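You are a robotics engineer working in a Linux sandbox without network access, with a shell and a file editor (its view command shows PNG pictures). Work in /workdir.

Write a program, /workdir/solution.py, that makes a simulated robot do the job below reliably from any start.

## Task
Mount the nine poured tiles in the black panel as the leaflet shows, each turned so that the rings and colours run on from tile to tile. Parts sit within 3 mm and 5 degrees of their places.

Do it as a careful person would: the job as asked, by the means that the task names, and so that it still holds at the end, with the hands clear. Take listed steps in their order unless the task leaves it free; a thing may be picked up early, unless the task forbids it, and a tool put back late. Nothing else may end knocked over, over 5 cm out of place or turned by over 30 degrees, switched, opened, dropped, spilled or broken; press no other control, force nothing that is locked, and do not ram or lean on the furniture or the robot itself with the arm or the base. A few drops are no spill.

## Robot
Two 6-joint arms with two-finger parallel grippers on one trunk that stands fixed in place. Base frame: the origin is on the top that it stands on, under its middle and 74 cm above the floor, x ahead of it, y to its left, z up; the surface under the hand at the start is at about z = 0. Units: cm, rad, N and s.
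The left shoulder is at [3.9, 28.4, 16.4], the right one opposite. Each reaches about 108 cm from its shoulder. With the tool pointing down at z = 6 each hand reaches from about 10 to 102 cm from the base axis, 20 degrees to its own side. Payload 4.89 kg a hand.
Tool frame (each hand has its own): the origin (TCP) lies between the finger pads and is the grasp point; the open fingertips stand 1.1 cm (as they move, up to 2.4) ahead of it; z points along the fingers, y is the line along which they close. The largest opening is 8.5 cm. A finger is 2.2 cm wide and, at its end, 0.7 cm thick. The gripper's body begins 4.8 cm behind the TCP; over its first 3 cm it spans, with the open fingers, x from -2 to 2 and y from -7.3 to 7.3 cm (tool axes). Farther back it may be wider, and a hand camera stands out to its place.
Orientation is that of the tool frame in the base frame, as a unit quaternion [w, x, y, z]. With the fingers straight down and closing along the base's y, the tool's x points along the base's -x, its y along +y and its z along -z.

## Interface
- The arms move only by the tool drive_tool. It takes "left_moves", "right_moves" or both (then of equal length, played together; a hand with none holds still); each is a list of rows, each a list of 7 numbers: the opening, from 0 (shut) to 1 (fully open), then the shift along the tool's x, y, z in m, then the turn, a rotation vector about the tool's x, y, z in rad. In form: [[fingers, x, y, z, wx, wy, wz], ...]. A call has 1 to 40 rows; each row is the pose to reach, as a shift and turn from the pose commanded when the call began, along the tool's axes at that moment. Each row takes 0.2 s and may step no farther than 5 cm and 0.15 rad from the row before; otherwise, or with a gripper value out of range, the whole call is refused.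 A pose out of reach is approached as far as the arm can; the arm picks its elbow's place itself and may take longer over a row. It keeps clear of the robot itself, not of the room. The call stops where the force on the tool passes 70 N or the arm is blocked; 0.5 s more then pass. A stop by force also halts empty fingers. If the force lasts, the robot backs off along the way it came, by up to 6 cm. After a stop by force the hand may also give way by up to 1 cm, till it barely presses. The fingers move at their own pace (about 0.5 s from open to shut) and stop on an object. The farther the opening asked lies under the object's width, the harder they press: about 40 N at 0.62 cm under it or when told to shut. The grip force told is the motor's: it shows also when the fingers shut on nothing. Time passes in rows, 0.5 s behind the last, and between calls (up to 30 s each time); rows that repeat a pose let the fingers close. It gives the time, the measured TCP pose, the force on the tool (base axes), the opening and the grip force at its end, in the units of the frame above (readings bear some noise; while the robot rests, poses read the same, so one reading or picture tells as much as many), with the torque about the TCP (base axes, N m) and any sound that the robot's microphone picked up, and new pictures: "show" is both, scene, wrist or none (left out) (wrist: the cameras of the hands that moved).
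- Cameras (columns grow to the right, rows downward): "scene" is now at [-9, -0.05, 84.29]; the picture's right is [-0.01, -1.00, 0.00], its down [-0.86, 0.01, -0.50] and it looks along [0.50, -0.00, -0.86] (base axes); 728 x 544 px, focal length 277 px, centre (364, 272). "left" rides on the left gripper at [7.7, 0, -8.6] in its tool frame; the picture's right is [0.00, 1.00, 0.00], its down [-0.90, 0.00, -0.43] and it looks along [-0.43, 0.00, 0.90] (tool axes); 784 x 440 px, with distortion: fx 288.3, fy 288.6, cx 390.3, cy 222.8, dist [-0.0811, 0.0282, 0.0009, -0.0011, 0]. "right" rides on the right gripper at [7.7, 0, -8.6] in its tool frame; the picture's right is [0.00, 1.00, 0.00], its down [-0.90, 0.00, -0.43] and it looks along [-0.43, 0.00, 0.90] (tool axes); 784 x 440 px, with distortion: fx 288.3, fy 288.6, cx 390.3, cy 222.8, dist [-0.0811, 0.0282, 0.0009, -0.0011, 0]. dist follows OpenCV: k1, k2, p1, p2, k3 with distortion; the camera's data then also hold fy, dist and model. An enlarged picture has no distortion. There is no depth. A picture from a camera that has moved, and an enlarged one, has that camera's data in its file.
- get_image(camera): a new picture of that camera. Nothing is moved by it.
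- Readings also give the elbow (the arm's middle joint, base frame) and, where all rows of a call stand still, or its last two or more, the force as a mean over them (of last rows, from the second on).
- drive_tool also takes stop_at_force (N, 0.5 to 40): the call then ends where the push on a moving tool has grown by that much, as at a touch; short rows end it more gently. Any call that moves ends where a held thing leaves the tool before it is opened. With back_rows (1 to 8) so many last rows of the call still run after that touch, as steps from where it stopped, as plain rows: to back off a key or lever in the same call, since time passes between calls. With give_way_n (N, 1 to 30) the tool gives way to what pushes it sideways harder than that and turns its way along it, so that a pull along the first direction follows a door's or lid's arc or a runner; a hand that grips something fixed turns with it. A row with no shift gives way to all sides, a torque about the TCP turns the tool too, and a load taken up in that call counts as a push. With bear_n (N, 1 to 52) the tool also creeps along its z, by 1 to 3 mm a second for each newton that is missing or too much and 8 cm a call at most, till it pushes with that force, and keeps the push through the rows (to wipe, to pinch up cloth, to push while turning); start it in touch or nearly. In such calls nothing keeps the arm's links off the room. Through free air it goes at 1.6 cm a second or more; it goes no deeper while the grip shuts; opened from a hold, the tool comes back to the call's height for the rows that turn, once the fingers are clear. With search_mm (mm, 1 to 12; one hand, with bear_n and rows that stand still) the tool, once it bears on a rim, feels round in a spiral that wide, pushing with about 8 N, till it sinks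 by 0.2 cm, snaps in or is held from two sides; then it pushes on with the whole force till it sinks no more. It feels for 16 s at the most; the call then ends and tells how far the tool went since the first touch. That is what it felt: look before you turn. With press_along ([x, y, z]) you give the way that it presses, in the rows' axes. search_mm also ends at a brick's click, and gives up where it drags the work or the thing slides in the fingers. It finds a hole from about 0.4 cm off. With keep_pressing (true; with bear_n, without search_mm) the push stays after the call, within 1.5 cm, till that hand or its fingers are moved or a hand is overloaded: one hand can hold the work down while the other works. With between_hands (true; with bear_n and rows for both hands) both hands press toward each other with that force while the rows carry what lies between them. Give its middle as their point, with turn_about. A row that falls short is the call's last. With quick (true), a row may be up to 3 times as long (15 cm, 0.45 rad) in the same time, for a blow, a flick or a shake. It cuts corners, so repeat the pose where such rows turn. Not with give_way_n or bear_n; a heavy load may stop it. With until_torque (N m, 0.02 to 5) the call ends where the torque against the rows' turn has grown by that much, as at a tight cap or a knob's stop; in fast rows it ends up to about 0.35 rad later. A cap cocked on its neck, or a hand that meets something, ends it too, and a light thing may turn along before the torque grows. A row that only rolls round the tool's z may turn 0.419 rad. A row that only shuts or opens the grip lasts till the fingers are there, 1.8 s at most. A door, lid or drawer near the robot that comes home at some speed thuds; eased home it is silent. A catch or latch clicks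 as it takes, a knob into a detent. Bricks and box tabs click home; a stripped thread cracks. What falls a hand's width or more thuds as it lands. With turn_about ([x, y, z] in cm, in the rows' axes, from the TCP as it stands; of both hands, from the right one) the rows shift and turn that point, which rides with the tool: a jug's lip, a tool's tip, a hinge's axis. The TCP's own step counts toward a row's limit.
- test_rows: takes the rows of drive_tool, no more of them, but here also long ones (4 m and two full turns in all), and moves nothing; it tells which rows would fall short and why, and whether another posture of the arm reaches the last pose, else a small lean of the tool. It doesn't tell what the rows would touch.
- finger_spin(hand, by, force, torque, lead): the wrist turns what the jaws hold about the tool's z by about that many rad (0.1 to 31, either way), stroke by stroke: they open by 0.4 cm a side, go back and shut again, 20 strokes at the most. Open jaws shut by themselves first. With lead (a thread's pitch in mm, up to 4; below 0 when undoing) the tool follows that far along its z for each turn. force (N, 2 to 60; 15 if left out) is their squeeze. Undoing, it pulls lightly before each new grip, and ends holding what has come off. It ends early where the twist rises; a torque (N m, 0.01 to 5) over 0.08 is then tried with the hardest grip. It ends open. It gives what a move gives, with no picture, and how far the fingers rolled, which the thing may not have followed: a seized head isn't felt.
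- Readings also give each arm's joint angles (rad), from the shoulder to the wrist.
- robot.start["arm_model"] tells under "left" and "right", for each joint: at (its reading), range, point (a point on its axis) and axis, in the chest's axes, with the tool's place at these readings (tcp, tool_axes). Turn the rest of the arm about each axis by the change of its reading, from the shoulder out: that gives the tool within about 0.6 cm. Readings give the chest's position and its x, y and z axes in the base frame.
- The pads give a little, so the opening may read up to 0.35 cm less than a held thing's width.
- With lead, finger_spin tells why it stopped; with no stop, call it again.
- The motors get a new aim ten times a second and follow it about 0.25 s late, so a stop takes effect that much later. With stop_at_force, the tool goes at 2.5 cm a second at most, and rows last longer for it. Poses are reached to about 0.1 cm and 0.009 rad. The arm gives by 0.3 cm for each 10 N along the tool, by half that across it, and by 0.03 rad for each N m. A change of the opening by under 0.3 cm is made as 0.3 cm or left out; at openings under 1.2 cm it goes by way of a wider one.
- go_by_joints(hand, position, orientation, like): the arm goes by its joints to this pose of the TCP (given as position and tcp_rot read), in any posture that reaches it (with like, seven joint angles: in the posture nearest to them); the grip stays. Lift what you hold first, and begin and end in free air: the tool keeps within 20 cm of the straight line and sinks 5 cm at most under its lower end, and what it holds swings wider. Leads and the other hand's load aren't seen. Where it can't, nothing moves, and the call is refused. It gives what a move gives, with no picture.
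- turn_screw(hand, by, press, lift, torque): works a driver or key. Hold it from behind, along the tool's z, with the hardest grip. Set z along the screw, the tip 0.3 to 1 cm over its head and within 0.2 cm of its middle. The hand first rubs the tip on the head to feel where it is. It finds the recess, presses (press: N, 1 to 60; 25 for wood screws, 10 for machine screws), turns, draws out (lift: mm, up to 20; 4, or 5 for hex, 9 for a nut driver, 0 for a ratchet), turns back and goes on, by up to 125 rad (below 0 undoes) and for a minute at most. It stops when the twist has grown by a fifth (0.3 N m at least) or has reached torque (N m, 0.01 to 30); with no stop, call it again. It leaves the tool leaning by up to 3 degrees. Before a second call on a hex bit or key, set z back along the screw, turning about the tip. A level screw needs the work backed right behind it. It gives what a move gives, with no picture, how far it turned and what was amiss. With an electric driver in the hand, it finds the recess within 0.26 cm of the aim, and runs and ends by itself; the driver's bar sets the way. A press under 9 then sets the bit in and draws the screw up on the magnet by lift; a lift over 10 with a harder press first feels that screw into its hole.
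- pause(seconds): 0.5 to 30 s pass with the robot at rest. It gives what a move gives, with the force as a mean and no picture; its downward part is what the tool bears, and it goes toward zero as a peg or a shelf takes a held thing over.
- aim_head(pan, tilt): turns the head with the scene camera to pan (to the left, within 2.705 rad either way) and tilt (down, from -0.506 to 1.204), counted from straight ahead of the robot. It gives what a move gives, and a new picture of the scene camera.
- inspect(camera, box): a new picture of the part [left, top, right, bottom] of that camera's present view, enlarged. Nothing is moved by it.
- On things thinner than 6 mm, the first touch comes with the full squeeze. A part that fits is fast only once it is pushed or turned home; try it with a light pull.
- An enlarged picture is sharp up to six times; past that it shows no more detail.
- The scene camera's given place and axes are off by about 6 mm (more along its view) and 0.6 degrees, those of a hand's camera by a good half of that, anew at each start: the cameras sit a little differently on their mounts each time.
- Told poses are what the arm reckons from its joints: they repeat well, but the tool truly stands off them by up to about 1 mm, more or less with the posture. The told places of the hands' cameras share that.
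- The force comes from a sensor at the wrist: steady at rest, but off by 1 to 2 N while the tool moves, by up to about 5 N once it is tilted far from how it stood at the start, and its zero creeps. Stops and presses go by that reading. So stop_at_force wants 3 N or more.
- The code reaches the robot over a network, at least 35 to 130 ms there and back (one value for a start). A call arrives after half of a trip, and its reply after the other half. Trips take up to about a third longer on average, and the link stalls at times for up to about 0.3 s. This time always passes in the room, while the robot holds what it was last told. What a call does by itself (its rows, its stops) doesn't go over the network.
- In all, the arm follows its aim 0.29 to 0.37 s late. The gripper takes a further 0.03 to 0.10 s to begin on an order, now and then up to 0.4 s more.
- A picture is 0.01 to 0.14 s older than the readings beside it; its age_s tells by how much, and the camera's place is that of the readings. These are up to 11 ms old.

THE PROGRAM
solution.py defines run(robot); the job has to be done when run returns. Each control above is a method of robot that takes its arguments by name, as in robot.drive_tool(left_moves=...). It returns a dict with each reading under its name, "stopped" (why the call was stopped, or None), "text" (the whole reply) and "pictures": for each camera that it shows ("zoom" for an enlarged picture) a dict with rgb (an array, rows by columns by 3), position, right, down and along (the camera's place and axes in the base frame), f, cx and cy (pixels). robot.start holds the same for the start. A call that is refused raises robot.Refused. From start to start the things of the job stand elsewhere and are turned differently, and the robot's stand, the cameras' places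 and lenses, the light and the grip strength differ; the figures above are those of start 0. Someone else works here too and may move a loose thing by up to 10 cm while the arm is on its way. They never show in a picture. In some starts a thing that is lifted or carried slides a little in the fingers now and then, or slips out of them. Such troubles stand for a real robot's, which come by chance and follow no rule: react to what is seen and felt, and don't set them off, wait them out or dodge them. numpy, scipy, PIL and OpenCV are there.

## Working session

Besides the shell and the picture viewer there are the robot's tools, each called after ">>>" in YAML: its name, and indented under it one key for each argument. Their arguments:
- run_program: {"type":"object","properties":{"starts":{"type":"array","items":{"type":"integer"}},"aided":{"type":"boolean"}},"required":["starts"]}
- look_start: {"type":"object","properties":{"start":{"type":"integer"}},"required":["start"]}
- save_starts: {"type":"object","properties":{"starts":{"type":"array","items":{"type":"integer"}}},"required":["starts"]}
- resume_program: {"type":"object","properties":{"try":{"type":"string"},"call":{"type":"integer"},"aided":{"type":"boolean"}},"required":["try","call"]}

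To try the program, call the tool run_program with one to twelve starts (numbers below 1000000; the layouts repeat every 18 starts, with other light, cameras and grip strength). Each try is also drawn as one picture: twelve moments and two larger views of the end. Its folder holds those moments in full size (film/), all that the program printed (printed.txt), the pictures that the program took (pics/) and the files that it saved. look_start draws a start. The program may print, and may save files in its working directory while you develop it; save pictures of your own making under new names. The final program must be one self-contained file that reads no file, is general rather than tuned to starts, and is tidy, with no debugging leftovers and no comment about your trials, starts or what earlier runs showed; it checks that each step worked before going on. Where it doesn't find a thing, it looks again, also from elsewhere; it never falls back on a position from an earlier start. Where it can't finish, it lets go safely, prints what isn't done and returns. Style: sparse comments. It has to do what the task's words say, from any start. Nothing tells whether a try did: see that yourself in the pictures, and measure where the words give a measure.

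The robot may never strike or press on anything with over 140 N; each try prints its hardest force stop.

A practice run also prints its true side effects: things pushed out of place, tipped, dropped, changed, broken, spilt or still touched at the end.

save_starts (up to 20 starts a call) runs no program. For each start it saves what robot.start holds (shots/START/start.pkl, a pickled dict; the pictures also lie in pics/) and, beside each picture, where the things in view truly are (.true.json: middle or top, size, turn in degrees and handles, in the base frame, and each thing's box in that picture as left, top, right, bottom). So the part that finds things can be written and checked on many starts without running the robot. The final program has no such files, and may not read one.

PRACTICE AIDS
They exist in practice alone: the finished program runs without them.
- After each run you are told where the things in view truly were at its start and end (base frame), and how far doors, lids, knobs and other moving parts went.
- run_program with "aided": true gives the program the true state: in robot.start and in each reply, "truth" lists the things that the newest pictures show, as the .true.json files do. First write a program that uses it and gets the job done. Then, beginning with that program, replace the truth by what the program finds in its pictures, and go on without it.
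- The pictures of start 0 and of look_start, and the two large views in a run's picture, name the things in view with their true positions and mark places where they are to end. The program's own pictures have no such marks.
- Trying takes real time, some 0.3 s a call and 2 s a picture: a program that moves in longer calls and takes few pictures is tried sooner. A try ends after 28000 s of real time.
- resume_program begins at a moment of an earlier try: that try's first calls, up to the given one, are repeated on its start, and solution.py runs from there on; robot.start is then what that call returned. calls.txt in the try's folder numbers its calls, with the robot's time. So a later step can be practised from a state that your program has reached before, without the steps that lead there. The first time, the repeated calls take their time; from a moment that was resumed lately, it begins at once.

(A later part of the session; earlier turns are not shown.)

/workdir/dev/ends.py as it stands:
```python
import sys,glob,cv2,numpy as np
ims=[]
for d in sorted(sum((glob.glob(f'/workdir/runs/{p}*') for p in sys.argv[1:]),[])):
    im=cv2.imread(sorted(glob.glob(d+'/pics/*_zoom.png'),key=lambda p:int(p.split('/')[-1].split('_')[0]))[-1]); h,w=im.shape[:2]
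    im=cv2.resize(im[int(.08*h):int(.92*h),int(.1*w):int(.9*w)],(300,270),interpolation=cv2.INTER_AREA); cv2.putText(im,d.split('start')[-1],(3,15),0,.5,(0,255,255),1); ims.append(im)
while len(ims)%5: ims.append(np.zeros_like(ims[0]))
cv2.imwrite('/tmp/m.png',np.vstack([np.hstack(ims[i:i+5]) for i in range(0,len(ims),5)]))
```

>>> run_program:
  starts: [2006,2007,2008,2009,2010,2011,2012,2013,2014]

```text
start 2006: the program ran to its end; ended at 429 s after 269 calls; force stops 0; side effects: none; picture: runs/037_start2006/film.png
truly, at the start (base frame, cm): mounting panel middle [32.1, 14.0, 1.5], turned -90.0 degrees; blue poured tile middle [20.6, 40.4, 1.4], turned 18.0 degrees; purple poured tile middle [29.1, -19.6, 1.4], turned 8.0 degrees; pink poured tile middle [30.0, 38.3, 1.4], turned -80.0 degrees; teal poured tile middle [47.7, 1.5, 1.4], turned 67.0 degrees; white poured tile middle [12.7, 27.2, 0.8], turned -6.0 degrees; red poured tile middle [46.5, 31.5, 1.4], turned 137.0 degrees; green poured tile middle [15.9, 4.8, 1.1], turned -48.0 degrees; yellow poured tile middle [33.6, 31.0, 1.4], turned 93.0 degrees; orange poured tile middle [33.6, -3.0, 1.4], turned -88.0 degrees; leaflet middle [62.8, 14.0, 13.3], turned -90.0 degrees; tile work board middle [35.3, 14.0, 0.3], turned -90.0 degrees
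truly, at the end (base frame, cm): mounting panel middle [32.0, 14.0, 1.5], turned -90.0 degrees; blue poured tile middle [38.4, 20.4, 2.6], turned -90.0 degrees; purple poured tile middle [38.5, 13.9, 2.6], turned -90.0 degrees; pink poured tile middle [38.5, 7.6, 2.6], turned -90.0 degrees; teal poured tile middle [32.1, 20.3, 2.6], turned -90.0 degrees; white poured tile middle [32.0, 13.9, 2.6], turned -90.0 degrees; red poured tile middle [32.1, 7.6, 2.6], turned -90.0 degrees; green poured tile middle [25.6, 20.3, 2.6], turned -90.0 degrees; yellow poured tile middle [25.7, 14.0, 2.6], turned -90.0 degrees; orange poured tile middle [25.7, 7.6, 2.6], turned -90.0 degrees
truly, parts that move: teal mailer lid turns from 90 (shut) to 0 (open) degrees: -0 at the start, -0 to -0 on the way, -0 at the end; teal mailer back wall turns from 90 (shut) to 0 (open) degrees: -0 at the start, -0 to -0 on the way, -0 at the end; teal mailer tuck flap turns from 90 (shut) to 0 (open) degrees: -0 at the start, -0 to -0 on the way, -0 at the end; teal mailer right back ear turns from 90 (shut) to 0 (open) degrees: 0 at the start, 0 to 0 on the way, 0 at the end; teal mailer right outer wall turns from 90 (shut) to 0 (open) degrees: -0 at the start, -0 to -0 on the way, -0 at the end; teal mailer left lid wing turns from 90 (shut) to 0 (open) degrees: 0 at the start, 0 to 0 on the way, 0 at the end
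the fingers met something at the pink tile
the pink tile is not where it was
All nine tiles are mounted.

start 2007: the program ran to its end; ended at 495 s after 304 calls; force stops 0; side effects: none; picture: runs/037_start2007/film.png
truly, at the start (base frame, cm): mounting panel middle [31.8, 4.7, 1.5], turned -90.0 degrees; blue poured tile middle [20.7, 31.2, 1.4], turned -14.0 degrees; purple poured tile middle [40.5, -22.3, 1.4], turned 63.0 degrees; pink poured tile middle [39.9, 30.4, 1.4], turned -34.0 degrees; teal poured tile middle [45.9, -13.9, 1.4], turned -71.0 degrees; white poured tile middle [16.3, 9.6, 1.1], turned 59.0 degrees; red poured tile middle [31.0, 19.5, 1.4], turned -96.0 degrees; green poured tile middle [27.7, -23.7, 1.4], turned 44.0 degrees; yellow poured tile middle [46.7, 12.8, 1.4], turned -96.0 degrees; orange poured tile middle [28.3, -11.0, 1.4], turned -132.0 degrees; leaflet middle [62.8, 4.0, 13.3], turned -90.0 degrees; tile work board middle [35.1, 4.7, 0.3], turned -90.0 degrees
truly, at the end (base frame, cm): mounting panel middle [31.8, 4.7, 1.5], turned -90.0 degrees; blue poured tile middle [38.3, 11.1, 2.6], turned -91.0 degrees; purple poured tile middle [38.3, 4.7, 2.6], turned -91.0 degrees; pink poured tile middle [38.2, -1.8, 2.6], turned -90.0 degrees; teal poured tile middle [31.9, 11.1, 2.6], turned -90.0 degrees; white poured tile middle [31.9, 4.7, 2.6], turned -90.0 degrees; red poured tile middle [31.8, -1.7, 2.6], turned -90.0 degrees; green poured tile middle [25.5, 11.1, 2.6], turned -90.0 degrees; yellow poured tile middle [25.5, 4.7, 2.6], turned -90.0 degrees; orange poured tile middle [25.4, -1.7, 2.6], turned -90.0 degrees
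truly, parts that move: teal mailer back wall turns from 90 (shut) to 0 (open) degrees: -0 at the start, -0 to -0 on the way, -0 at the end; teal mailer left back ear turns from 90 (shut) to 0 (open) degrees: 0 at the start, 0 to 0 on the way, 0 at the end; teal mailer left inner wall turns from 90 (shut) to 0 (open) degrees: 0 at the start, 0 to 0 on the way, 0 at the end; teal mailer tuck flap turns from 90 (shut) to 0 (open) degrees: -0 at the start, -0 to -0 on the way, -0 at the end; teal mailer lid turns from 90 (shut) to 0 (open) degrees: -0 at the start, -0 to -0 on the way, -0 at the end; teal mailer left lid wing turns from 90 (shut) to 0 (open) degrees: 0 at the start, 0 to 0 on the way, 0 at the end
the centre tile cannot be lined up with its pocket
the left arm did not arrive: stopped in row 6 (left hand): the held thing left the tool; the commanded pose is now the measured one
the left arm did not arrive: stopped in row 6 (left hand): the held thing left the tool; the commanded pose is now the measured one
the left arm did not arrive: stopped in row 6 (left hand): the held thing left the tool; the commanded pose is now the measured one
the left arm did not arrive: stopped in row 7 (left hand): the held thing left the tool; the commanded pose is now the measured one
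All nine tiles are mounted.

start 2008: the program ran to its end; ended at 396 s after 236 calls; force stops 0; side effects: none; picture: runs/037_start2008/film.png
truly, at the start (base frame, cm): mounting panel middle [27.1, 9.0, 1.5], turned -90.0 degrees; blue poured tile middle [17.5, 27.9, 1.4], turned 169.0 degrees; purple poured tile middle [23.9, -22.5, 1.4], turned 5.0 degrees; pink poured tile middle [33.2, 35.6, 1.4], turned 151.0 degrees; teal poured tile middle [40.3, -8.0, 1.4], turned 57.0 degrees; white poured tile middle [11.9, -0.4, 1.1], turned -9.0 degrees; red poured tile middle [41.7, 11.4, 1.4], turned 2.0 degrees; green poured tile middle [14.8, -10.5, 1.4], turned -88.0 degrees; yellow poured tile middle [37.2, 25.9, 1.4], turned 10.0 degrees; orange poured tile middle [30.5, -7.3, 1.4], turned -76.0 degrees; leaflet middle [57.8, 9.0, 13.3], turned -90.0 degrees; tile work board middle [30.4, 9.0, 0.3], turned -90.0 degrees
truly, at the end (base frame, cm): mounting panel middle [27.1, 9.0, 1.5], turned -90.0 degrees; blue poured tile middle [33.5, 15.3, 2.6], turned -90.0 degrees; purple poured tile middle [33.6, 9.0, 2.6], turned -90.0 degrees; pink poured tile middle [33.5, 2.6, 2.6], turned -91.0 degrees; teal poured tile middle [27.1, 15.4, 2.6], turned -90.0 degrees; white poured tile middle [27.1, 8.9, 2.6], turned -89.0 degrees; red poured tile middle [27.1, 2.5, 2.6], turned -90.0 degrees; green poured tile middle [20.8, 15.4, 2.6], turned -90.0 degrees; yellow poured tile middle [20.8, 9.0, 2.6], turned -90.0 degrees; orange poured tile middle [20.7, 2.6, 2.6], turned -90.0 degrees; teal mailer front wall middle [-5.3, -77.0, 0.2], turned to 0.0 degrees (shut 90.0, open 0.0)
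truly, parts that move: teal mailer lid turns from 90 (shut) to 0 (open) degrees: -0 at the start, -0 to -0 on the way, -0 at the end; teal mailer left lid wing turns from 90 (shut) to 0 (open) degrees: 0 at the start, 0 to 0 on the way, 0 at the end; teal mailer front wall turns from 90 (shut) to 0 (open) degrees: 0 at the start, 0 to 0 on the way, 0 at the end; teal mailer left inner wall turns from 90 (shut) to 0 (open) degrees: 0 at the start, 0 to 0 on the way, 0 at the end; teal mailer left wall top turns from 90 (shut) to 0 (open) degrees: 0 at the start, 0 to 0 on the way, 0 at the end; teal mailer tuck flap turns from 90 (shut) to 0 (open) degrees: -0 at the start, -0 to -0 on the way, -0 at the end; teal mailer right lid wing turns from 90 (shut) to 0 (open) degrees: 0 at the start, 0 to 0 on the way, 0 at the end; teal mailer back wall turns from 90 (shut) to 0 (open) degrees: -0 at the start, -0 to -0 on the way, -0 at the end
All nine tiles are mounted.

start 2009: the program ran to its end; ended at 387 s after 243 calls; force stops 0; side effects: none; picture: runs/037_start2009/film.png
truly, at the start (base frame, cm): mounting panel middle [27.1, 4.0, 1.5], turned -90.0 degrees; blue poured tile middle [6.4, 12.5, 0.8], turned 70.0 degrees; purple poured tile middle [32.7, -27.1, 1.4], turned 99.0 degrees; pink poured tile middle [33.0, 28.8, 1.4], turned -32.0 degrees; teal poured tile middle [42.7, -15.3, 1.4], turned -60.0 degrees; white poured tile middle [9.4, -4.9, 0.8], turned -9.0 degrees; red poured tile middle [37.6, 21.0, 1.4], turned -87.0 degrees; green poured tile middle [15.0, -22.1, 1.4], turned 74.0 degrees; yellow poured tile middle [28.6, 21.0, 1.4], turned 93.0 degrees; orange poured tile middle [42.7, -6.5, 1.4], turned -132.0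 degrees; leaflet middle [57.8, 4.0, 13.3], turned -90.0 degrees
truly, at the end (base frame, cm): mounting panel middle [27.1, 4.0, 1.5], turned -90.0 degrees; blue poured tile middle [33.5, 10.4, 2.6], turned -90.0 degrees; purple poured tile middle [33.5, 3.9, 2.6], turned -90.0 degrees; pink poured tile middle [33.5, -2.4, 2.6], turned -90.0 degrees; teal poured tile middle [27.1, 10.4, 2.6], turned -90.0 degrees; white poured tile middle [27.1, 3.9, 2.6], turned -90.0 degrees; red poured tile middle [27.1, -2.5, 2.6], turned -90.0 degrees; green poured tile middle [20.7, 10.4, 2.6], turned -90.0 degrees; yellow poured tile middle [20.7, 4.1, 2.6], turned -90.0 degrees; orange poured tile middle [20.7, -2.4, 2.6], turned -90.0 degrees; teal mailer front wall middle [-5.3, -82.0, 0.2], turned to 0.0 degrees (shut 90.0, open 0.0); teal mailer left front ear middle [-5.2, -71.0, 0.2], turned to -0.0 degrees (shut 90.0, open 0.0)
truly, parts that move: teal mailer lid turns from 90 (shut) to 0 (open) degrees: -0 at the start, -0 to -0 on the way, -0 at the end; teal mailer right lid wing turns from 90 (shut) to 0 (open) degrees: 0 at the start, 0 to 0 on the way, 0 at the end; teal mailer left lid wing turns from 90 (shut) to 0 (open) degrees: 0 at the start, 0 to 0 on the way, 0 at the end; teal mailer back wall turns from 90 (shut) to 0 (open) degrees: -0 at the start, -0 to -0 on the way, -0 at the end; teal mailer left back ear turns from 90 (shut) to 0 (open) degrees: 0 at the start, 0 to 0 on the way, 0 at the end; teal mailer front wall turns from 90 (shut) to 0 (open) degrees: 0 at the start, 0 to 0 on the way, 0 at the end; teal mailer left front ear turns from 90 (shut) to 0 (open) degrees: -0 at the start, -0 to -0 on the way, -0 at the end; teal mailer left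 inner wall turns from 90 (shut) to 0 (open) degrees: 0 at the start, 0 to 0 on the way, 0 at the end
the fingers did not close on a tile's sides
All nine tiles are mounted.

start 2010: the program ran to its end; ended at 388 s after 244 calls; force stops 0; side effects: none; picture: runs/037_start2010/film.png
truly, at the start (base frame, cm): mounting panel middle [28.1, 8.7, 1.5], turned -92.0 degrees; blue poured tile middle [20.2, 37.8, 1.4], turned -134.0 degrees; purple poured tile middle [37.1, -21.7, 1.4], turned 168.0 degrees; pink poured tile middle [30.2, 37.0, 1.4], turned 164.0 degrees; teal poured tile middle [41.8, -10.1, 1.4], turned 61.0 degrees; white poured tile middle [11.0, -20.2, 1.1], turned 19.0 degrees; red poured tile middle [35.2, 28.9, 1.4], turned 174.0 degrees; green poured tile middle [20.6, -19.0, 1.4], turned 64.0 degrees; yellow poured tile middle [44.1, 15.3, 1.4], turned 35.0 degrees; orange poured tile middle [29.0, -8.3, 1.4], turned -90.0 degrees; leaflet middle [61.3, -0.1, 13.3], turned -92.0 degrees
truly, at the end (base frame, cm): mounting panel middle [28.1, 8.7, 1.5], turned -92.0 degrees; blue poured tile middle [34.7, 14.9, 2.6], turned -92.0 degrees; purple poured tile middle [34.5, 8.5, 2.6], turned -92.0 degrees; pink poured tile middle [34.3, 2.1, 2.6], turned -92.0 degrees; teal poured tile middle [28.4, 15.2, 2.6], turned -92.0 degrees; white poured tile middle [28.2, 8.7, 2.6], turned -92.0 degrees; red poured tile middle [27.9, 2.4, 2.6], turned -92.0 degrees; green poured tile middle [21.9, 15.4, 2.6], turned -92.0 degrees; yellow poured tile middle [21.8, 9.0, 2.6], turned -92.0 degrees; orange poured tile middle [21.5, 2.6, 2.6], turned -92.0 degrees
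truly, parts that move: teal mailer back wall turns from 90 (shut) to 0 (open) degrees: -0 at the start, -0 to -0 on the way, -0 at the end; teal mailer right back ear turns from 90 (shut) to 0 (open) degrees: 0 at the start, 0 to 0 on the way, 0 at the end; teal mailer left inner wall turns from 90 (shut) to 0 (open) degrees: 0 at the start, 0 to 0 on the way, 0 at the end; teal mailer tuck flap turns from 90 (shut) to 0 (open) degrees: -0 at the start, -0 to -0 on the way, -0 at the end; teal mailer lid turns from 90 (shut) to 0 (open) degrees: -0 at the start, -0 to -0 on the way, -0 at the end; teal mailer left lid wing turns from 90 (shut) to 0 (open) degrees: 0 at the start, 0 to 0 on the way, 0 at the end
All nine tiles are mounted.

start 2011: the program ran to its end; ended at 383 s after 239 calls; force stops 0; side effects: none; picture: runs/037_start2011/film.png
truly, at the start (base frame, cm): mounting panel middle [30.5, 9.0, 1.5], turned -88.0 degrees; blue poured tile middle [23.1, 37.9, 1.4], turned -168.0 degrees; purple poured tile middle [36.3, -17.0, 1.4], turned 135.0 degrees; pink poured tile middle [31.5, 42.0, 1.4], turned 65.0 degrees; teal poured tile middle [47.4, -10.6, 1.4], turned 18.0 degrees; white poured tile middle [11.1, -6.5, 0.8], turned 165.0 degrees; red poured tile middle [44.9, 21.8, 1.4], turned -72.0 degrees; green poured tile middle [18.3, -15.9, 1.4], turned -65.0 degrees; yellow poured tile middle [35.9, 26.5, 1.4], turned 178.0 degrees; orange poured tile middle [32.6, -8.0, 1.4], turned -86.0 degrees; leaflet middle [62.8, 9.0, 13.3], turned -90.0 degrees; tile work board middle [33.7, 9.1, 0.3], turned -88.0 degrees
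truly, at the end (base frame, cm): mounting panel middle [30.5, 9.0, 1.5], turned -88.0 degrees; blue poured tile middle [36.6, 15.6, 2.6], turned -88.0 degrees; purple poured tile middle [36.8, 9.2, 2.6], turned -88.0 degrees; pink poured tile middle [37.1, 2.7, 2.6], turned -88.0 degrees; teal poured tile middle [30.3, 15.4, 2.6], turned -88.0 degrees; white poured tile middle [30.5, 8.9, 2.6], turned -87.0 degrees; red poured tile middle [30.7, 2.6, 2.6], turned -88.0 degrees; green poured tile middle [23.8, 15.1, 2.6], turned -88.0 degrees; yellow poured tile middle [24.0, 8.7, 2.6], turned -88.0 degrees; orange poured tile middle [24.3, 2.3, 2.6], turned -88.0 degrees
truly, parts that move: teal mailer lid turns from 90 (shut) to 0 (open) degrees: -0 at the start, -0 to -0 on the way, -0 at the end; teal mailer right lid wing turns from 90 (shut) to 0 (open) degrees: 0 at the start, 0 to 0 on the way, 0 at the end; teal mailer left inner wall turns from 90 (shut) to 0 (open) degrees: 0 at the start, 0 to 0 on the way, 0 at the end; teal mailer tuck flap turns from 90 (shut) to 0 (open) degrees: -0 at the start, -0 to -0 on the way, -0 at the end; teal mailer right back ear turns from 90 (shut) to 0 (open) degrees: 0 at the start, 0 to 0 on the way, 0 at the end; teal mailer back wall turns from 90 (shut) to 0 (open) degrees: -0 at the start, -0 to -0 on the way, -0 at the end; teal mailer left lid wing turns from 90 (shut) to 0 (open) degrees: 0 at the start, 0 to 0 on the way, 0 at the end
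All nine tiles are mounted.

start 2012: the program ran to its end; ended at 395 s after 236 calls; force stops 0; side effects: none; picture: runs/037_start2012/film.png
truly, at the start (base frame, cm): mounting panel middle [30.2, 2.9, 1.5], turned -11.0 degrees; blue poured tile middle [17.8, 25.0, 1.3], turned 24.0 degrees; purple poured tile middle [34.3, -25.8, 1.4], turned 101.0 degrees; pink poured tile middle [37.9, 27.1, 1.4], turned 114.0 degrees; teal poured tile middle [46.9, -15.9, 1.4], turned -22.0 degrees; white poured tile middle [24.4, -14.5, 1.4], turned -4.0 degrees; red poured tile middle [47.2, 9.4, 1.4], turned 154.0 degrees; green poured tile middle [19.6, -23.6, 1.4], turned -98.0 degrees; yellow poured tile middle [33.2, 19.5, 1.4], turned 93.0 degrees; orange poured tile middle [33.4, -14.5, 1.4], turned -88.0 degrees; leaflet middle [62.8, -1.0, 13.3], turned -90.0 degrees
truly, at the end (base frame, cm): mounting panel middle [30.4, 2.9, 1.5], turned -11.0 degrees; blue poured tile middle [37.9, 8.0, 2.6], turned -100.0 degrees; purple poured tile middle [36.7, 1.7, 2.6], turned -101.0 degrees; pink poured tile middle [35.5, -4.6, 2.6], turned -101.0 degrees; teal poured tile middle [31.7, 9.2, 2.6], turned -101.0 degrees; white poured tile middle [30.4, 2.9, 2.6], turned -101.0 degrees; red poured tile middle [29.2, -3.4, 2.6], turned -100.0 degrees; green poured tile middle [25.3, 10.4, 2.6], turned -101.0 degrees; yellow poured tile middle [24.1, 4.1, 2.6], turned -101.0 degrees; orange poured tile middle [22.9, -2.2, 2.6], turned -100.0 degrees
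truly, parts that move: teal mailer lid turns from 90 (shut) to 0 (open) degrees: -0 at the start, -0 to -0 on the way, -0 at the end; teal mailer left lid wing turns from 90 (shut) to 0 (open) degrees: 0 at the start, 0 to 0 on the way, 0 at the end; teal mailer back wall turns from 90 (shut) to 0 (open) degrees: -0 at the start, -0 to -0 on the way, -0 at the end; teal mailer left back ear turns from 90 (shut) to 0 (open) degrees: 0 at the start, 0 to 0 on the way, 0 at the end; teal mailer tuck flap turns from 90 (shut) to 0 (open) degrees: -0 at the start, -0 to -0 on the way, -0 at the end; teal mailer right lid wing turns from 90 (shut) to 0 (open) degrees: 0 at the start, 0 to 0 on the way, 0 at the end; teal mailer right back ear turns from 90 (shut) to 0 (open) degrees: 0 at the start, 0 to 0 on the way, 0 at the end
All nine tiles are mounted.

start 2013: the program ran to its end; ended at 401 s after 248 calls; force stops 0; side effects: none; picture: runs/037_start2013/film.png
truly, at the start (base frame, cm): mounting panel middle [32.2, 15.5, 1.5], turned 91.0 degrees; purple poured tile middle [33.6, -12.4, 1.4], turned -132.0 degrees; pink poured tile middle [42.9, 43.0, 1.4], turned 144.0 degrees; teal poured tile middle [43.8, -1.9, 1.4], turned 70.0 degrees; white poured tile middle [13.4, 16.6, 1.1], turned 56.0 degrees; red poured tile middle [41.7, 33.1, 1.4], turned -128.0 degrees; green poured tile middle [21.2, -10.1, 1.4], turned -92.0 degrees; yellow poured tile middle [31.3, 32.5, 1.4], turned -164.0 degrees; orange poured tile middle [26.7, -0.7, 1.4], turned -141.0 degrees; leaflet middle [62.8, 14.0, 13.3], turned -90.0 degrees; tile work board middle [33.2, 17.7, 0.3], turned -87.0 degrees
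truly, at the end (base frame, cm): mounting panel middle [32.2, 15.5, 1.5], turned 91.0 degrees; blue poured tile middle [38.4, 22.0, 2.6], turned -88.0 degrees; purple poured tile middle [38.6, 15.7, 2.6], turned -89.0 degrees; pink poured tile middle [38.8, 9.3, 2.6], turned -88.0 degrees; teal poured tile middle [32.0, 21.9, 2.6], turned -90.0 degrees; white poured tile middle [32.2, 15.5, 2.6], turned -88.0 degrees; red poured tile middle [32.4, 9.2, 2.6], turned -88.0 degrees; green poured tile middle [25.7, 21.8, 2.6], turned -89.0 degrees; yellow poured tile middle [25.8, 15.4, 2.6], turned -89.0 degrees; orange poured tile middle [25.9, 9.0, 2.6], turned -88.0 degrees
truly, parts that move: teal mailer tuck flap turns from 90 (shut) to 0 (open) degrees: -0 at the start, -0 to -0 on the way, -0 at the end; teal mailer lid turns from 90 (shut) to 0 (open) degrees: -0 at the start, -0 to -0 on the way, -0 at the end; teal mailer right back ear turns from 90 (shut) to 0 (open) degrees: 0 at the start, 0 to 0 on the way, 0 at the end; teal mailer left lid wing turns from 90 (shut) to 0 (open) degrees: 0 at the start, 0 to 0 on the way, 0 at the end
All nine tiles are mounted.

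start 2014: the program ran to its end; ended at 421 s after 251 calls; force stops 0; side effects: none; picture: runs/037_start2014/film.png
truly, at the start (base frame, cm): mounting panel middle [32.0, 9.0, 1.5], turned -90.0 degrees; blue poured tile middle [23.8, 33.8, 1.4], turned 91.0 degrees; purple poured tile middle [28.4, -22.2, 1.4], turned 71.0 degrees; pink poured tile middle [40.7, 40.4, 1.4], turned -154.0 degrees; teal poured tile middle [35.7, -6.3, 1.4], turned 69.0 degrees; white poured tile middle [10.7, 2.9, 0.8], turned 63.0 degrees; red poured tile middle [47.0, 28.4, 1.4], turned 31.0 degrees; green poured tile middle [20.2, -21.0, 1.4], turned 47.0 degrees; yellow poured tile middle [39.2, 23.6, 1.4], turned 95.0 degrees; orange poured tile middle [48.1, 12.5, 1.4], turned 173.0 degrees; leaflet middle [62.8, 9.0, 13.3], turned -90.0 degrees; tile work board middle [35.3, 9.0, 0.3], turned -90.0 degrees
truly, at the end (base frame, cm): mounting panel middle [32.1, 9.0, 1.5], turned -90.0 degrees; blue poured tile middle [38.4, 15.4, 2.6], turned -90.0 degrees; purple poured tile middle [38.5, 9.0, 2.6], turned -90.0 degrees; pink poured tile middle [38.5, 2.6, 2.6], turned -90.0 degrees; teal poured tile middle [32.1, 15.4, 2.6], turned -90.0 degrees; white poured tile middle [32.2, 9.0, 2.6], turned -89.0 degrees; red poured tile middle [32.2, 2.6, 2.6], turned -90.0 degrees; green poured tile middle [25.7, 15.4, 2.6], turned -90.0 degrees; yellow poured tile middle [25.8, 9.0, 2.6], turned -90.0 degrees; orange poured tile middle [25.7, 2.6, 2.6], turned -90.0 degrees
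truly, parts that move: teal mailer lid turns from 90 (shut) to 0 (open) degrees: -0 at the start, -0 to -0 on the way, -0 at the end; teal mailer right lid wing turns from 90 (shut) to 0 (open) degrees: 0 at the start, 0 to 0 on the way, 0 at the end; teal mailer back wall turns from 90 (shut) to 0 (open) degrees: -0 at the start, -0 to -0 on the way, -0 at the end; teal mailer left inner wall turns from 90 (shut) to 0 (open) degrees: 0 at the start, 0 to 0 on the way, 0 at the end; teal mailer left lid wing turns from 90 (shut) to 0 (open) degrees: 0 at the start, 0 to 0 on the way, 0 at the end; teal mailer tuck flap turns from 90 (shut) to 0 (open) degrees: -0 at the start, -0 to -0 on the way, -0 at the end; teal mailer right back ear turns from 90 (shut) to 0 (open) degrees: 0 at the start, 0 to 0 on the way, 0 at the end
the left arm did not arrive: stopped in row 2 (left hand): the held thing left the tool; the commanded pose is now the measured one
the red tile is in its place already
the left arm did not arrive: stopped in row 14 (left hand): the held thing left the tool; the commanded pose is now the measured one
All nine tiles are mounted.
```

>>> run_program:
  starts: [2015,2016,2017,2018,2019,2020,2021,2022,2023]

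```text
start 2015: the program ran to its end; ended at 461 s after 262 calls; force stops 0; side effects: none; picture: runs/038_start2015/film.png
truly, at the start (base frame, cm): mounting panel middle [27.1, 4.0, 1.5], turned -90.0 degrees; blue poured tile middle [11.1, 23.5, 1.1], turned 66.0 degrees; purple poured tile middle [28.1, -22.2, 1.4], turned -89.0 degrees; pink poured tile middle [37.0, 34.4, 1.4], turned -76.0 degrees; teal poured tile middle [36.6, -17.4, 1.4], turned 5.0 degrees; white poured tile middle [17.5, -28.4, 1.4], turned -7.0 degrees; red poured tile middle [42.3, 25.9, 1.4], turned -16.0 degrees; green poured tile middle [17.8, -11.4, 1.4], turned -164.0 degrees; yellow poured tile middle [26.0, 24.2, 1.4], turned -30.0 degrees; orange poured tile middle [42.6, 4.0, 1.4], turned 86.0 degrees; leaflet middle [58.1, 3.2, 13.3], turned -90.0 degrees; tile work board middle [30.3, 4.0, 0.3], turned -90.0 degrees
truly, at the end (base frame, cm): mounting panel middle [27.1, 4.0, 1.5], turned -90.0 degrees; blue poured tile middle [33.5, 10.4, 2.6], turned -90.0 degrees; purple poured tile middle [33.5, 4.0, 2.6], turned -90.0 degrees; pink poured tile middle [33.4, -2.4, 2.6], turned -90.0 degrees; teal poured tile middle [27.1, 10.3, 2.6], turned -90.0 degrees; white poured tile middle [27.1, 4.0, 2.6], turned -90.0 degrees; red poured tile middle [27.1, -2.4, 2.6], turned -90.0 degrees; green poured tile middle [20.7, 10.4, 2.6], turned -90.0 degrees; yellow poured tile middle [20.7, 4.0, 2.6], turned -90.0 degrees; orange poured tile middle [20.8, -2.3, 2.6], turned -90.0 degrees; teal mailer front wall middle [-5.3, -82.0, 0.2], turned to 0.0 degrees (shut 90.0, open 0.0); teal mailer left front ear middle [-5.2, -71.0, 0.2], turned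 to -0.0 degrees (shut 90.0, open 0.0)
truly, parts that move: teal mailer lid turns from 90 (shut) to 0 (open) degrees: -0 at the start, -0 to -0 on the way, -0 at the end; teal mailer right lid wing turns from 90 (shut) to 0 (open) degrees: 0 at the start, 0 to 0 on the way, 0 at the end; teal mailer front wall turns from 90 (shut) to 0 (open) degrees: 0 at the start, 0 to 0 on the way, 0 at the end; teal mailer left front ear turns from 90 (shut) to 0 (open) degrees: -0 at the start, -0 to -0 on the way, -0 at the end; teal mailer left inner wall turns from 90 (shut) to 0 (open) degrees: 0 at the start, 0 to 0 on the way, 0 at the end; teal mailer left wall top turns from 90 (shut) to 0 (open) degrees: 0 at the start, 0 to 0 on the way, 0 at the end; teal mailer left back ear turns from 90 (shut) to 0 (open) degrees: 0 at the start, 0 to 0 on the way, 0 at the end; teal mailer left outer wall turns from 90 (shut) to 0 (open) degrees: -0 at the start, -0 to -0 on the way, -0 at the end
All nine tiles are mounted.

start 2016: the program ran to its end; ended at 422 s after 261 calls; force stops 0; side effects: none; picture: runs/038_start2016/film.png
truly, at the start (base frame, cm): mounting panel middle [33.9, -0.8, 1.5], turned 174.0 degrees; blue poured tile middle [19.1, 21.0, 1.4], turned -72.0 degrees; purple poured tile middle [43.7, -25.8, 1.4], turned 106.0 degrees; pink poured tile middle [28.3, 27.1, 1.4], turned -25.0 degrees; teal poured tile middle [41.1, -17.2, 1.4], turned -174.0 degrees; white poured tile middle [20.9, -18.9, 1.4], turned -127.0 degrees; red poured tile middle [44.1, 16.9, 1.4], turned -125.0 degrees; green poured tile middle [16.0, -30.2, 1.1], turned -4.0 degrees; yellow poured tile middle [30.1, 16.2, 1.4], turned 97.0 degrees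; orange poured tile middle [31.6, -22.7, 1.4], turned 109.0 degrees; leaflet middle [62.8, -1.0, 13.3], turned -90.0 degrees; tile work board middle [32.8, -0.6, 0.3], turned -86.0 degrees
truly, at the end (base frame, cm): mounting panel middle [33.9, -0.8, 1.5], turned 174.0 degrees; blue poured tile middle [40.9, 4.9, 2.6], turned -96.0 degrees; purple poured tile middle [40.2, -1.4, 2.6], turned -96.0 degrees; pink poured tile middle [39.5, -7.8, 2.6], turned -96.0 degrees; teal poured tile middle [34.5, 5.6, 2.6], turned -96.0 degrees; white poured tile middle [33.9, -0.8, 2.6], turned -97.0 degrees; red poured tile middle [33.1, -7.2, 2.6], turned -96.0 degrees; green poured tile middle [28.1, 6.3, 2.6], turned -96.0 degrees; yellow poured tile middle [27.5, -0.1, 2.6], turned -96.0 degrees; orange poured tile middle [26.7, -6.5, 2.6], turned -96.0 degrees
truly, parts that move: teal mailer left inner wall turns from 90 (shut) to 0 (open) degrees: 0 at the start, 0 to 0 on the way, 0 at the end; teal mailer left wall top turns from 90 (shut) to 0 (open) degrees: 0 at the start, 0 to 0 on the way, 0 at the end; teal mailer tuck flap turns from 90 (shut) to 0 (open) degrees: -0 at the start, -0 to -0 on the way, -0 at the end; teal mailer back wall turns from 90 (shut) to 0 (open) degrees: -0 at the start, -0 to -0 on the way, -0 at the end; teal mailer left outer wall turns from 90 (shut) to 0 (open) degrees: -0 at the start, -0 to -0 on the way, -0 at the end
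the right arm did not arrive: stopped in row 7 (right hand): the held thing left the tool; the commanded pose is now the measured one
All nine tiles are mounted.

start 2017: the program ran to its end; ended at 482 s after 300 calls; force stops 0; side effects: none; picture: runs/038_start2017/film.png
truly, at the start (base frame, cm): mounting panel middle [27.1, -6.0, 1.5], turned -90.0 degrees; blue poured tile middle [11.5, 1.5, 1.1], turned -28.0 degrees; purple poured tile middle [32.8, -39.3, 1.4], turned -15.0 degrees; pink poured tile middle [26.5, 23.9, 1.4], turned -10.0 degrees; teal poured tile middle [41.5, -27.0, 1.4], turned 40.0 degrees; white poured tile middle [1.9, -16.3, 0.8], turned -11.0 degrees; red poured tile middle [42.2, 11.4, 1.4], turned 155.0 degrees; green poured tile middle [19.4, -24.4, 1.4], turned -65.0 degrees; yellow poured tile middle [28.6, 11.0, 1.4], turned 93.0 degrees; orange poured tile middle [27.8, -24.4, 1.4], turned 8.0 degrees; leaflet middle [57.8, -6.0, 13.3], turned -90.0 degrees
truly, at the end (base frame, cm): mounting panel middle [27.1, -6.0, 1.5], turned -90.0 degrees; blue poured tile middle [33.5, 0.4, 2.6], turned -90.0 degrees; purple poured tile middle [33.5, -6.0, 2.6], turned -91.0 degrees; pink poured tile middle [33.5, -12.3, 2.6], turned -90.0 degrees; teal poured tile middle [27.1, 0.4, 2.6], turned -90.0 degrees; white poured tile middle [27.1, -6.0, 2.6], turned -90.0 degrees; red poured tile middle [27.1, -12.3, 2.6], turned -90.0 degrees; green poured tile middle [20.7, 0.4, 2.6], turned -90.0 degrees; yellow poured tile middle [20.8, -5.9, 2.6], turned -90.0 degrees; orange poured tile middle [20.6, -12.4, 2.6], turned -90.0 degrees; teal mailer left front ear middle [-5.2, -81.0, 0.2], turned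 to -0.0 degrees (shut 90.0, open 0.0)
truly, parts that move: teal mailer tuck flap turns from 90 (shut) to 0 (open) degrees: -0 at the start, -0 to -0 on the way, -0 at the end; teal mailer left lid wing turns from 90 (shut) to 0 (open) degrees: 0 at the start, 0 to 0 on the way, 0 at the end; teal mailer lid turns from 90 (shut) to 0 (open) degrees: -0 at the start, -0 to -0 on the way, -0 at the end; teal mailer left front ear turns from 90 (shut) to 0 (open) degrees: -0 at the start, -0 to -0 on the way, -0 at the end; teal mailer left back ear turns from 90 (shut) to 0 (open) degrees: 0 at the start, 0 to 0 on the way, 0 at the end; teal mailer left inner wall turns from 90 (shut) to 0 (open) degrees: 0 at the start, 0 to 0 on the way, 0 at the end
the right arm did not arrive: stopped in row 21 (right hand): the held thing left the tool; the commanded pose is now the measured one
the purple tile is in its place already
All nine tiles are mounted.

start 2018: the program ran to its end; ended at 411 s after 238 calls; force stops 0; side effects: none; picture: runs/038_start2018/film.png
truly, at the start (base frame, cm): mounting panel middle [27.1, 4.0, 1.5], turned -90.0 degrees; blue poured tile middle [15.0, 27.3, 1.4], turned 143.0 degrees; purple poured tile middle [36.7, -25.0, 1.4], turned -155.0 degrees; pink poured tile middle [24.0, 28.6, 1.4], turned -66.0 degrees; teal poured tile middle [41.8, -12.6, 1.4], turned 159.0 degrees; white poured tile middle [5.7, -13.1, 0.8], turned -164.0 degrees; red poured tile middle [42.4, 22.8, 1.4], turned 179.0 degrees; green poured tile middle [21.7, -24.7, 1.4], turned 2.0 degrees; yellow poured tile middle [28.6, 21.0, 1.4], turned 93.0 degrees; orange poured tile middle [42.8, 2.3, 1.4], turned 30.0 degrees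; leaflet middle [57.8, 4.0, 13.3], turned -90.0 degrees; tile work board middle [30.4, 4.0, 0.3], turned -90.0 degrees
truly, at the end (base frame, cm): mounting panel middle [27.1, 4.0, 1.5], turned -90.0 degrees; blue poured tile middle [33.6, 10.3, 2.6], turned -90.0 degrees; purple poured tile middle [33.5, 4.0, 2.6], turned -90.0 degrees; pink poured tile middle [33.6, -2.5, 2.6], turned -90.0 degrees; teal poured tile middle [27.1, 10.4, 2.6], turned -90.0 degrees; white poured tile middle [27.0, 4.0, 2.6], turned -90.0 degrees; red poured tile middle [27.1, -2.4, 2.6], turned -90.0 degrees; green poured tile middle [20.7, 10.3, 2.6], turned -90.0 degrees; yellow poured tile middle [20.8, 4.0, 2.6], turned -90.0 degrees; orange poured tile middle [20.6, -2.4, 2.6], turned -90.0 degrees; teal mailer front wall middle [-5.3, -82.0, 0.2], turned to 0.0 degrees (shut 90.0, open 0.0); teal mailer left front ear middle [-5.2, -71.0, 0.2], turned to -0.0 degrees (shut 90.0, open 0.0)
truly, parts that move: teal mailer front wall turns from 90 (shut) to 0 (open) degrees: 0 at the start, 0 to 0 on the way, 0 at the end; teal mailer left front ear turns from 90 (shut) to 0 (open) degrees: -0 at the start, -0 to -0 on the way, -0 at the end; teal mailer left inner wall turns from 90 (shut) to 0 (open) degrees: 0 at the start, 0 to 0 on the way, 0 at the end; teal mailer tuck flap turns from 90 (shut) to 0 (open) degrees: -0 at the start, -0 to -0 on the way, -0 at the end; teal mailer lid turns from 90 (shut) to 0 (open) degrees: -0 at the start, -0 to -0 on the way, -0 at the end; teal mailer right lid wing turns from 90 (shut) to 0 (open) degrees: 0 at the start, 0 to 0 on the way, 0 at the end; teal mailer back wall turns from 90 (shut) to 0 (open) degrees: -0 at the start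, -0 to -0 on the way, -0 at the end; teal mailer right back ear turns from 90 (shut) to 0 (open) degrees: 0 at the start, 0 to 0 on the way, 0 at the end
All nine tiles are mounted.

start 2019: the program ran to its end; ended at 348 s after 225 calls; force stops 0; side effects: none; picture: runs/038_start2019/film.png
truly, at the start (base frame, cm): mounting panel middle [32.1, -1.0, 1.5], turned -90.0 degrees; blue poured tile middle [16.3, 12.9, 1.1], turned -93.0 degrees; purple poured tile middle [49.0, -8.6, 1.4], turned -8.0 degrees; pink poured tile middle [35.5, 31.3, 1.4], turned -161.0 degrees; teal poured tile middle [47.3, 2.5, 1.4], turned -165.0 degrees; white poured tile middle [24.3, -22.5, 1.4], turned -84.0 degrees; red poured tile middle [42.0, 20.3, 1.4], turned 14.0 degrees; green poured tile middle [27.9, -31.8, 1.4], turned -11.0 degrees; yellow poured tile middle [31.7, 20.5, 1.4], turned 168.0 degrees; orange poured tile middle [37.7, -23.1, 1.4], turned -115.0 degrees; leaflet middle [62.8, -1.0, 13.3], turned -90.0 degrees; tile work board middle [35.3, -1.0, 0.3], turned -90.0 degrees
truly, at the end (base frame, cm): mounting panel middle [32.1, -1.0, 1.5], turned -90.0 degrees; blue poured tile middle [38.5, 5.4, 2.6], turned -89.0 degrees; purple poured tile middle [38.4, -1.0, 2.6], turned -90.0 degrees; pink poured tile middle [38.5, -7.4, 2.6], turned -90.0 degrees; teal poured tile middle [32.1, 5.3, 2.6], turned -90.0 degrees; white poured tile middle [32.1, -1.0, 2.6], turned -90.0 degrees; red poured tile middle [32.0, -7.3, 2.6], turned -90.0 degrees; green poured tile middle [25.6, 5.3, 2.6], turned -90.0 degrees; yellow poured tile middle [25.7, -1.0, 2.6], turned -90.0 degrees; orange poured tile middle [25.6, -7.4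, 2.6], turned -90.0 degrees
truly, parts that move: teal mailer left inner wall turns from 90 (shut) to 0 (open) degrees: 0 at the start, 0 to 0 on the way, 0 at the end; teal mailer left wall top turns from 90 (shut) to 0 (open) degrees: 0 at the start, 0 to 0 on the way, 0 at the end
the left arm did not arrive: stopped in row 6 (left hand): the held thing left the tool; the commanded pose is now the measured one
All nine tiles are mounted.

start 2020: the program ran to its end; ended at 479 s after 280 calls; force stops 0; side effects: none; picture: runs/038_start2020/film.png
truly, at the start (base frame, cm): mounting panel middle [35.1, -1.8, 1.5], turned -9.0 degrees; blue poured tile middle [11.4, 11.2, 0.8], turned -26.0 degrees; purple poured tile middle [33.3, -30.8, 1.4], turned -93.0 degrees; pink poured tile middle [37.0, 30.1, 1.4], turned 72.0 degrees; teal poured tile middle [40.3, -21.3, 1.4], turned 169.0 degrees; white poured tile middle [15.0, -15.5, 1.1], turned 157.0 degrees; red poured tile middle [41.1, 18.6, 1.4], turned 139.0 degrees; green poured tile middle [17.9, -30.3, 1.4], turned -2.0 degrees; yellow poured tile middle [33.0, 17.8, 1.4], turned 84.0 degrees; orange poured tile middle [32.4, -18.4, 1.4], turned -86.0 degrees; leaflet middle [63.1, -1.0, 13.3], turned -89.0 degrees; tile work board middle [33.7, -1.4, 0.3], turned -88.0 degrees
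truly, at the end (base frame, cm): mounting panel middle [35.1, -1.8, 1.5], turned -9.0 degrees; blue poured tile middle [42.5, 3.4, 2.6], turned -99.0 degrees; purple poured tile middle [41.4, -2.8, 2.6], turned -100.0 degrees; pink poured tile middle [40.4, -9.2, 2.6], turned -100.0 degrees; teal poured tile middle [36.2, 4.4, 2.6], turned -99.0 degrees; white poured tile middle [35.1, -1.9, 2.6], turned -99.0 degrees; red poured tile middle [34.0, -8.2, 2.6], turned -99.0 degrees; green poured tile middle [29.8, 5.6, 2.6], turned -99.0 degrees; yellow poured tile middle [28.8, -0.8, 2.6], turned -99.0 degrees; orange poured tile middle [27.8, -7.1, 2.6], turned -100.0 degrees
truly, parts that move: teal mailer left lid wing turns from 90 (shut) to 0 (open) degrees: 0 at the start, 0 to 0 on the way, 0 at the end; teal mailer lid turns from 90 (shut) to 0 (open) degrees: -0 at the start, -0 to -0 on the way, -0 at the end; teal mailer right lid wing turns from 90 (shut) to 0 (open) degrees: 0 at the start, 0 to 0 on the way, 0 at the end; teal mailer left back ear turns from 90 (shut) to 0 (open) degrees: 0 at the start, 0 to 0 on the way, 0 at the end; teal mailer back wall turns from 90 (shut) to 0 (open) degrees: -0 at the start, -0 to -0 on the way, -0 at the end; teal mailer tuck flap turns from 90 (shut) to 0 (open) degrees: -0 at the start, -0 to -0 on the way, -0 at the end; teal mailer right back ear turns from 90 (shut) to 0 (open) degrees: 0 at the start, 0 to 0 on the way, 0 at the end; teal mailer left inner wall turns from 90 (shut) to 0 (open) degrees: 0 at the start, 0 to 0 on the way, 0 at the end
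the fingers did not close on a tile's sides
the right arm did not arrive: stopped in row 6 (right hand): the held thing left the tool; the commanded pose is now the measured one
the left arm did not arrive: stopped in row 6 (left hand): the held thing left the tool; the commanded pose is now the measured one
All nine tiles are mounted.

start 2021: the program ran to its end; ended at 423 s after 264 calls; force stops 0; side effects: none; picture: runs/038_start2021/film.png
truly, at the start (base frame, cm): mounting panel middle [32.0, 9.0, 1.5], turned -90.0 degrees; blue poured tile middle [25.4, 32.4, 1.4], turned -3.0 degrees; purple poured tile middle [36.5, -22.3, 1.4], turned -25.0 degrees; pink poured tile middle [36.4, 36.8, 1.4], turned 69.0 degrees; teal poured tile middle [47.7, 13.1, 1.4], turned -86.0 degrees; white poured tile middle [19.0, -7.0, 1.4], turned 116.0 degrees; red poured tile middle [41.4, 28.2, 1.4], turned -163.0 degrees; green poured tile middle [21.7, -15.2, 1.4], turned -74.0 degrees; yellow poured tile middle [27.9, 24.6, 1.4], turned 34.0 degrees; orange poured tile middle [41.2, -10.9, 1.4], turned -137.0 degrees; leaflet middle [63.1, 7.9, 13.3], turned -89.0 degrees; tile work board middle [35.3, 9.0, 0.3], turned -90.0 degrees
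truly, at the end (base frame, cm): mounting panel middle [29.3, 7.9, 1.5], turned -90.0 degrees; blue poured tile middle [35.7, 14.2, 2.6], turned -91.0 degrees; purple poured tile middle [35.7, 7.9, 2.6], turned -91.0 degrees; pink poured tile middle [35.6, 1.4, 2.6], turned -90.0 degrees; teal poured tile middle [29.3, 14.3, 2.6], turned -90.0 degrees; white poured tile middle [29.3, 7.9, 2.6], turned -91.0 degrees; red poured tile middle [29.2, 1.5, 2.6], turned -90.0 degrees; green poured tile middle [22.9, 14.4, 2.6], turned -90.0 degrees; yellow poured tile middle [22.8, 8.0, 2.6], turned -90.0 degrees; orange poured tile middle [22.8, 1.5, 2.6], turned -91.0 degrees
truly, parts that move: teal mailer tuck flap turns from 90 (shut) to 0 (open) degrees: -0 at the start, -0 to -0 on the way, -0 at the end; teal mailer lid turns from 90 (shut) to 0 (open) degrees: -0 at the start, -0 to -0 on the way, -0 at the end; teal mailer left lid wing turns from 90 (shut) to 0 (open) degrees: 0 at the start, 0 to 0 on the way, 0 at the end; teal mailer right back ear turns from 90 (shut) to 0 (open) degrees: 0 at the start, 0 to 0 on the way, 0 at the end; teal mailer back wall turns from 90 (shut) to 0 (open) degrees: -0 at the start, -0 to -0 on the way, -0 at the end
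the left arm did not arrive: stopped in row 12 (left hand): the held thing left the tool; the commanded pose is now the measured one
the left arm did not arrive: stopped in row 4 (left hand): the held thing left the tool; the commanded pose is now the measured one
All nine tiles are mounted.

start 2022: the program ran to its end; ended at 485 s after 315 calls; force stops 0; side effects: none; picture: runs/038_start2022/film.png
truly, at the start (base frame, cm): mounting panel middle [30.2, -3.4, 1.5], turned -88.0 degrees; blue poured tile middle [23.2, 24.1, 1.4], turned 96.0 degrees; purple poured tile middle [42.5, -30.6, 1.4], turned 85.0 degrees; pink poured tile middle [33.3, 30.9, 1.4], turned -175.0 degrees; teal poured tile middle [45.7, -5.2, 1.4], turned -123.0 degrees; white poured tile middle [9.2, -12.7, 0.8], turned -55.0 degrees; red poured tile middle [44.7, 18.4, 1.4], turned -127.0 degrees; green poured tile middle [27.0, -37.9, 1.4], turned -24.0 degrees; yellow poured tile middle [31.1, 13.7, 1.4], turned 95.0 degrees; orange poured tile middle [32.3, -20.3, 1.4], turned -86.0 degrees; leaflet middle [62.8, -1.0, 13.3], turned -90.0 degrees; tile work board middle [33.4, -3.2, 0.3], turned -88.0 degrees
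truly, at the end (base frame, cm): mounting panel middle [30.2, -3.4, 1.5], turned -88.0 degrees; blue poured tile middle [36.3, 3.3, 2.6], turned -88.0 degrees; purple poured tile middle [36.6, -3.2, 2.6], turned -88.0 degrees; pink poured tile middle [36.8, -9.5, 2.6], turned -88.0 degrees; teal poured tile middle [30.0, 3.0, 2.6], turned -88.0 degrees; white poured tile middle [30.2, -3.3, 2.6], turned -88.0 degrees; red poured tile middle [30.5, -9.8, 2.6], turned -88.0 degrees; green poured tile middle [23.6, 2.9, 2.6], turned -88.0 degrees; yellow poured tile middle [23.8, -3.6, 2.6], turned -88.0 degrees; orange poured tile middle [24.1, -10.0, 2.6], turned -88.0 degrees
truly, parts that move: teal mailer tuck flap turns from 90 (shut) to 0 (open) degrees: -0 at the start, -0 to -0 on the way, -0 at the end; teal mailer left lid wing turns from 90 (shut) to 0 (open) degrees: 0 at the start, 0 to 0 on the way, 0 at the end; teal mailer back wall turns from 90 (shut) to 0 (open) degrees: -0 at the start, -0 to -0 on the way, -0 at the end; teal mailer left outer wall turns from 90 (shut) to 0 (open) degrees: -0 at the start, -0 to -0 on the way, -0 at the end; teal mailer left inner wall turns from 90 (shut) to 0 (open) degrees: 0 at the start, 0 to 0 on the way, 0 at the end; teal mailer left wall top turns from 90 (shut) to 0 (open) degrees: 0 at the start, 0 to 0 on the way, 0 at the end
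the right arm did not arrive: stopped in row 13 (right hand): the held thing left the tool; the commanded pose is now the measured one
All nine tiles are mounted.

start 2023: the program ran to its end; ended at 480 s after 275 calls; force stops 0; side effects: none; picture: runs/038_start2023/film.png
truly, at the start (base frame, cm): mounting panel middle [30.8, 1.6, 1.5], turned -92.0 degrees; blue poured tile middle [19.7, 28.6, 1.4], turned 166.0 degrees; purple poured tile middle [40.0, -29.3, 1.4], turned -143.0 degrees; pink poured tile middle [37.6, 32.6, 1.4], turned 43.0 degrees; teal poured tile middle [38.9, -14.0, 1.4], turned -87.0 degrees; white poured tile middle [14.5, -12.5, 1.1], turned 120.0 degrees; red poured tile middle [44.1, 17.9, 1.4], turned -89.0 degrees; green poured tile middle [20.3, -24.0, 1.4], turned 131.0 degrees; yellow poured tile middle [26.7, 17.6, 1.4], turned 7.0 degrees; orange poured tile middle [31.8, -15.4, 1.4], turned -90.0 degrees; leaflet middle [62.8, -1.0, 13.3], turned -90.0 degrees; tile work board middle [34.0, 1.5, 0.3], turned -92.0 degrees
truly, at the end (base frame, cm): mounting panel middle [30.8, 1.6, 1.5], turned -92.0 degrees; blue poured tile middle [37.3, 7.8, 2.6], turned -91.0 degrees; purple poured tile middle [37.2, 1.4, 2.6], turned -92.0 degrees; pink poured tile middle [37.1, -5.0, 2.6], turned -92.0 degrees; teal poured tile middle [31.0, 7.9, 2.6], turned -91.0 degrees; white poured tile middle [30.8, 1.5, 2.6], turned -91.0 degrees; red poured tile middle [30.6, -4.8, 2.6], turned -91.0 degrees; green poured tile middle [24.6, 8.2, 2.6], turned -92.0 degrees; yellow poured tile middle [24.4, 1.7, 2.6], turned -91.0 degrees; orange poured tile middle [24.2, -4.6, 2.6], turned -92.0 degrees
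truly, parts that move: teal mailer tuck flap turns from 90 (shut) to 0 (open) degrees: -0 at the start, -0 to -0 on the way, -0 at the end; teal mailer left lid wing turns from 90 (shut) to 0 (open) degrees: 0 at the start, 0 to 0 on the way, 0 at the end; teal mailer lid turns from 90 (shut) to 0 (open) degrees: -0 at the start, -0 to -0 on the way, -0 at the end; teal mailer left back ear turns from 90 (shut) to 0 (open) degrees: 0 at the start, 0 to 0 on the way, 0 at the end; teal mailer back wall turns from 90 (shut) to 0 (open) degrees: -0 at the start, -0 to -0 on the way, -0 at the end; teal mailer left outer wall turns from 90 (shut) to 0 (open) degrees: -0 at the start, -0 to -0 on the way, -0 at the end
the right arm did not arrive: stopped in row 13 (right hand): the held thing left the tool; the commanded pose is now the measured one
the right arm did not arrive: stopped in row 6 (right hand): the held thing left the tool; the commanded pose is now the measured one
All nine tiles are mounted.
```

```bash
cd /workdir/runs; sed -i 's/(300,270)/(240,216)/; s/%5/%6/; s/i+5/i+6/; s/len(ims),5/len(ims),6/' ../dev/ends.py; python3 ../dev/ends.py 037 038; grep -c "held thing left" 03[78]*/printed.txt | awk -F: '{s+=$2; n+=$2>0} END{print s" slips in "n" tries"}'; cmp ../solution.py ../dev/final_v3.py && echo same
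```

```text
16 slips in 9 tries
same
```

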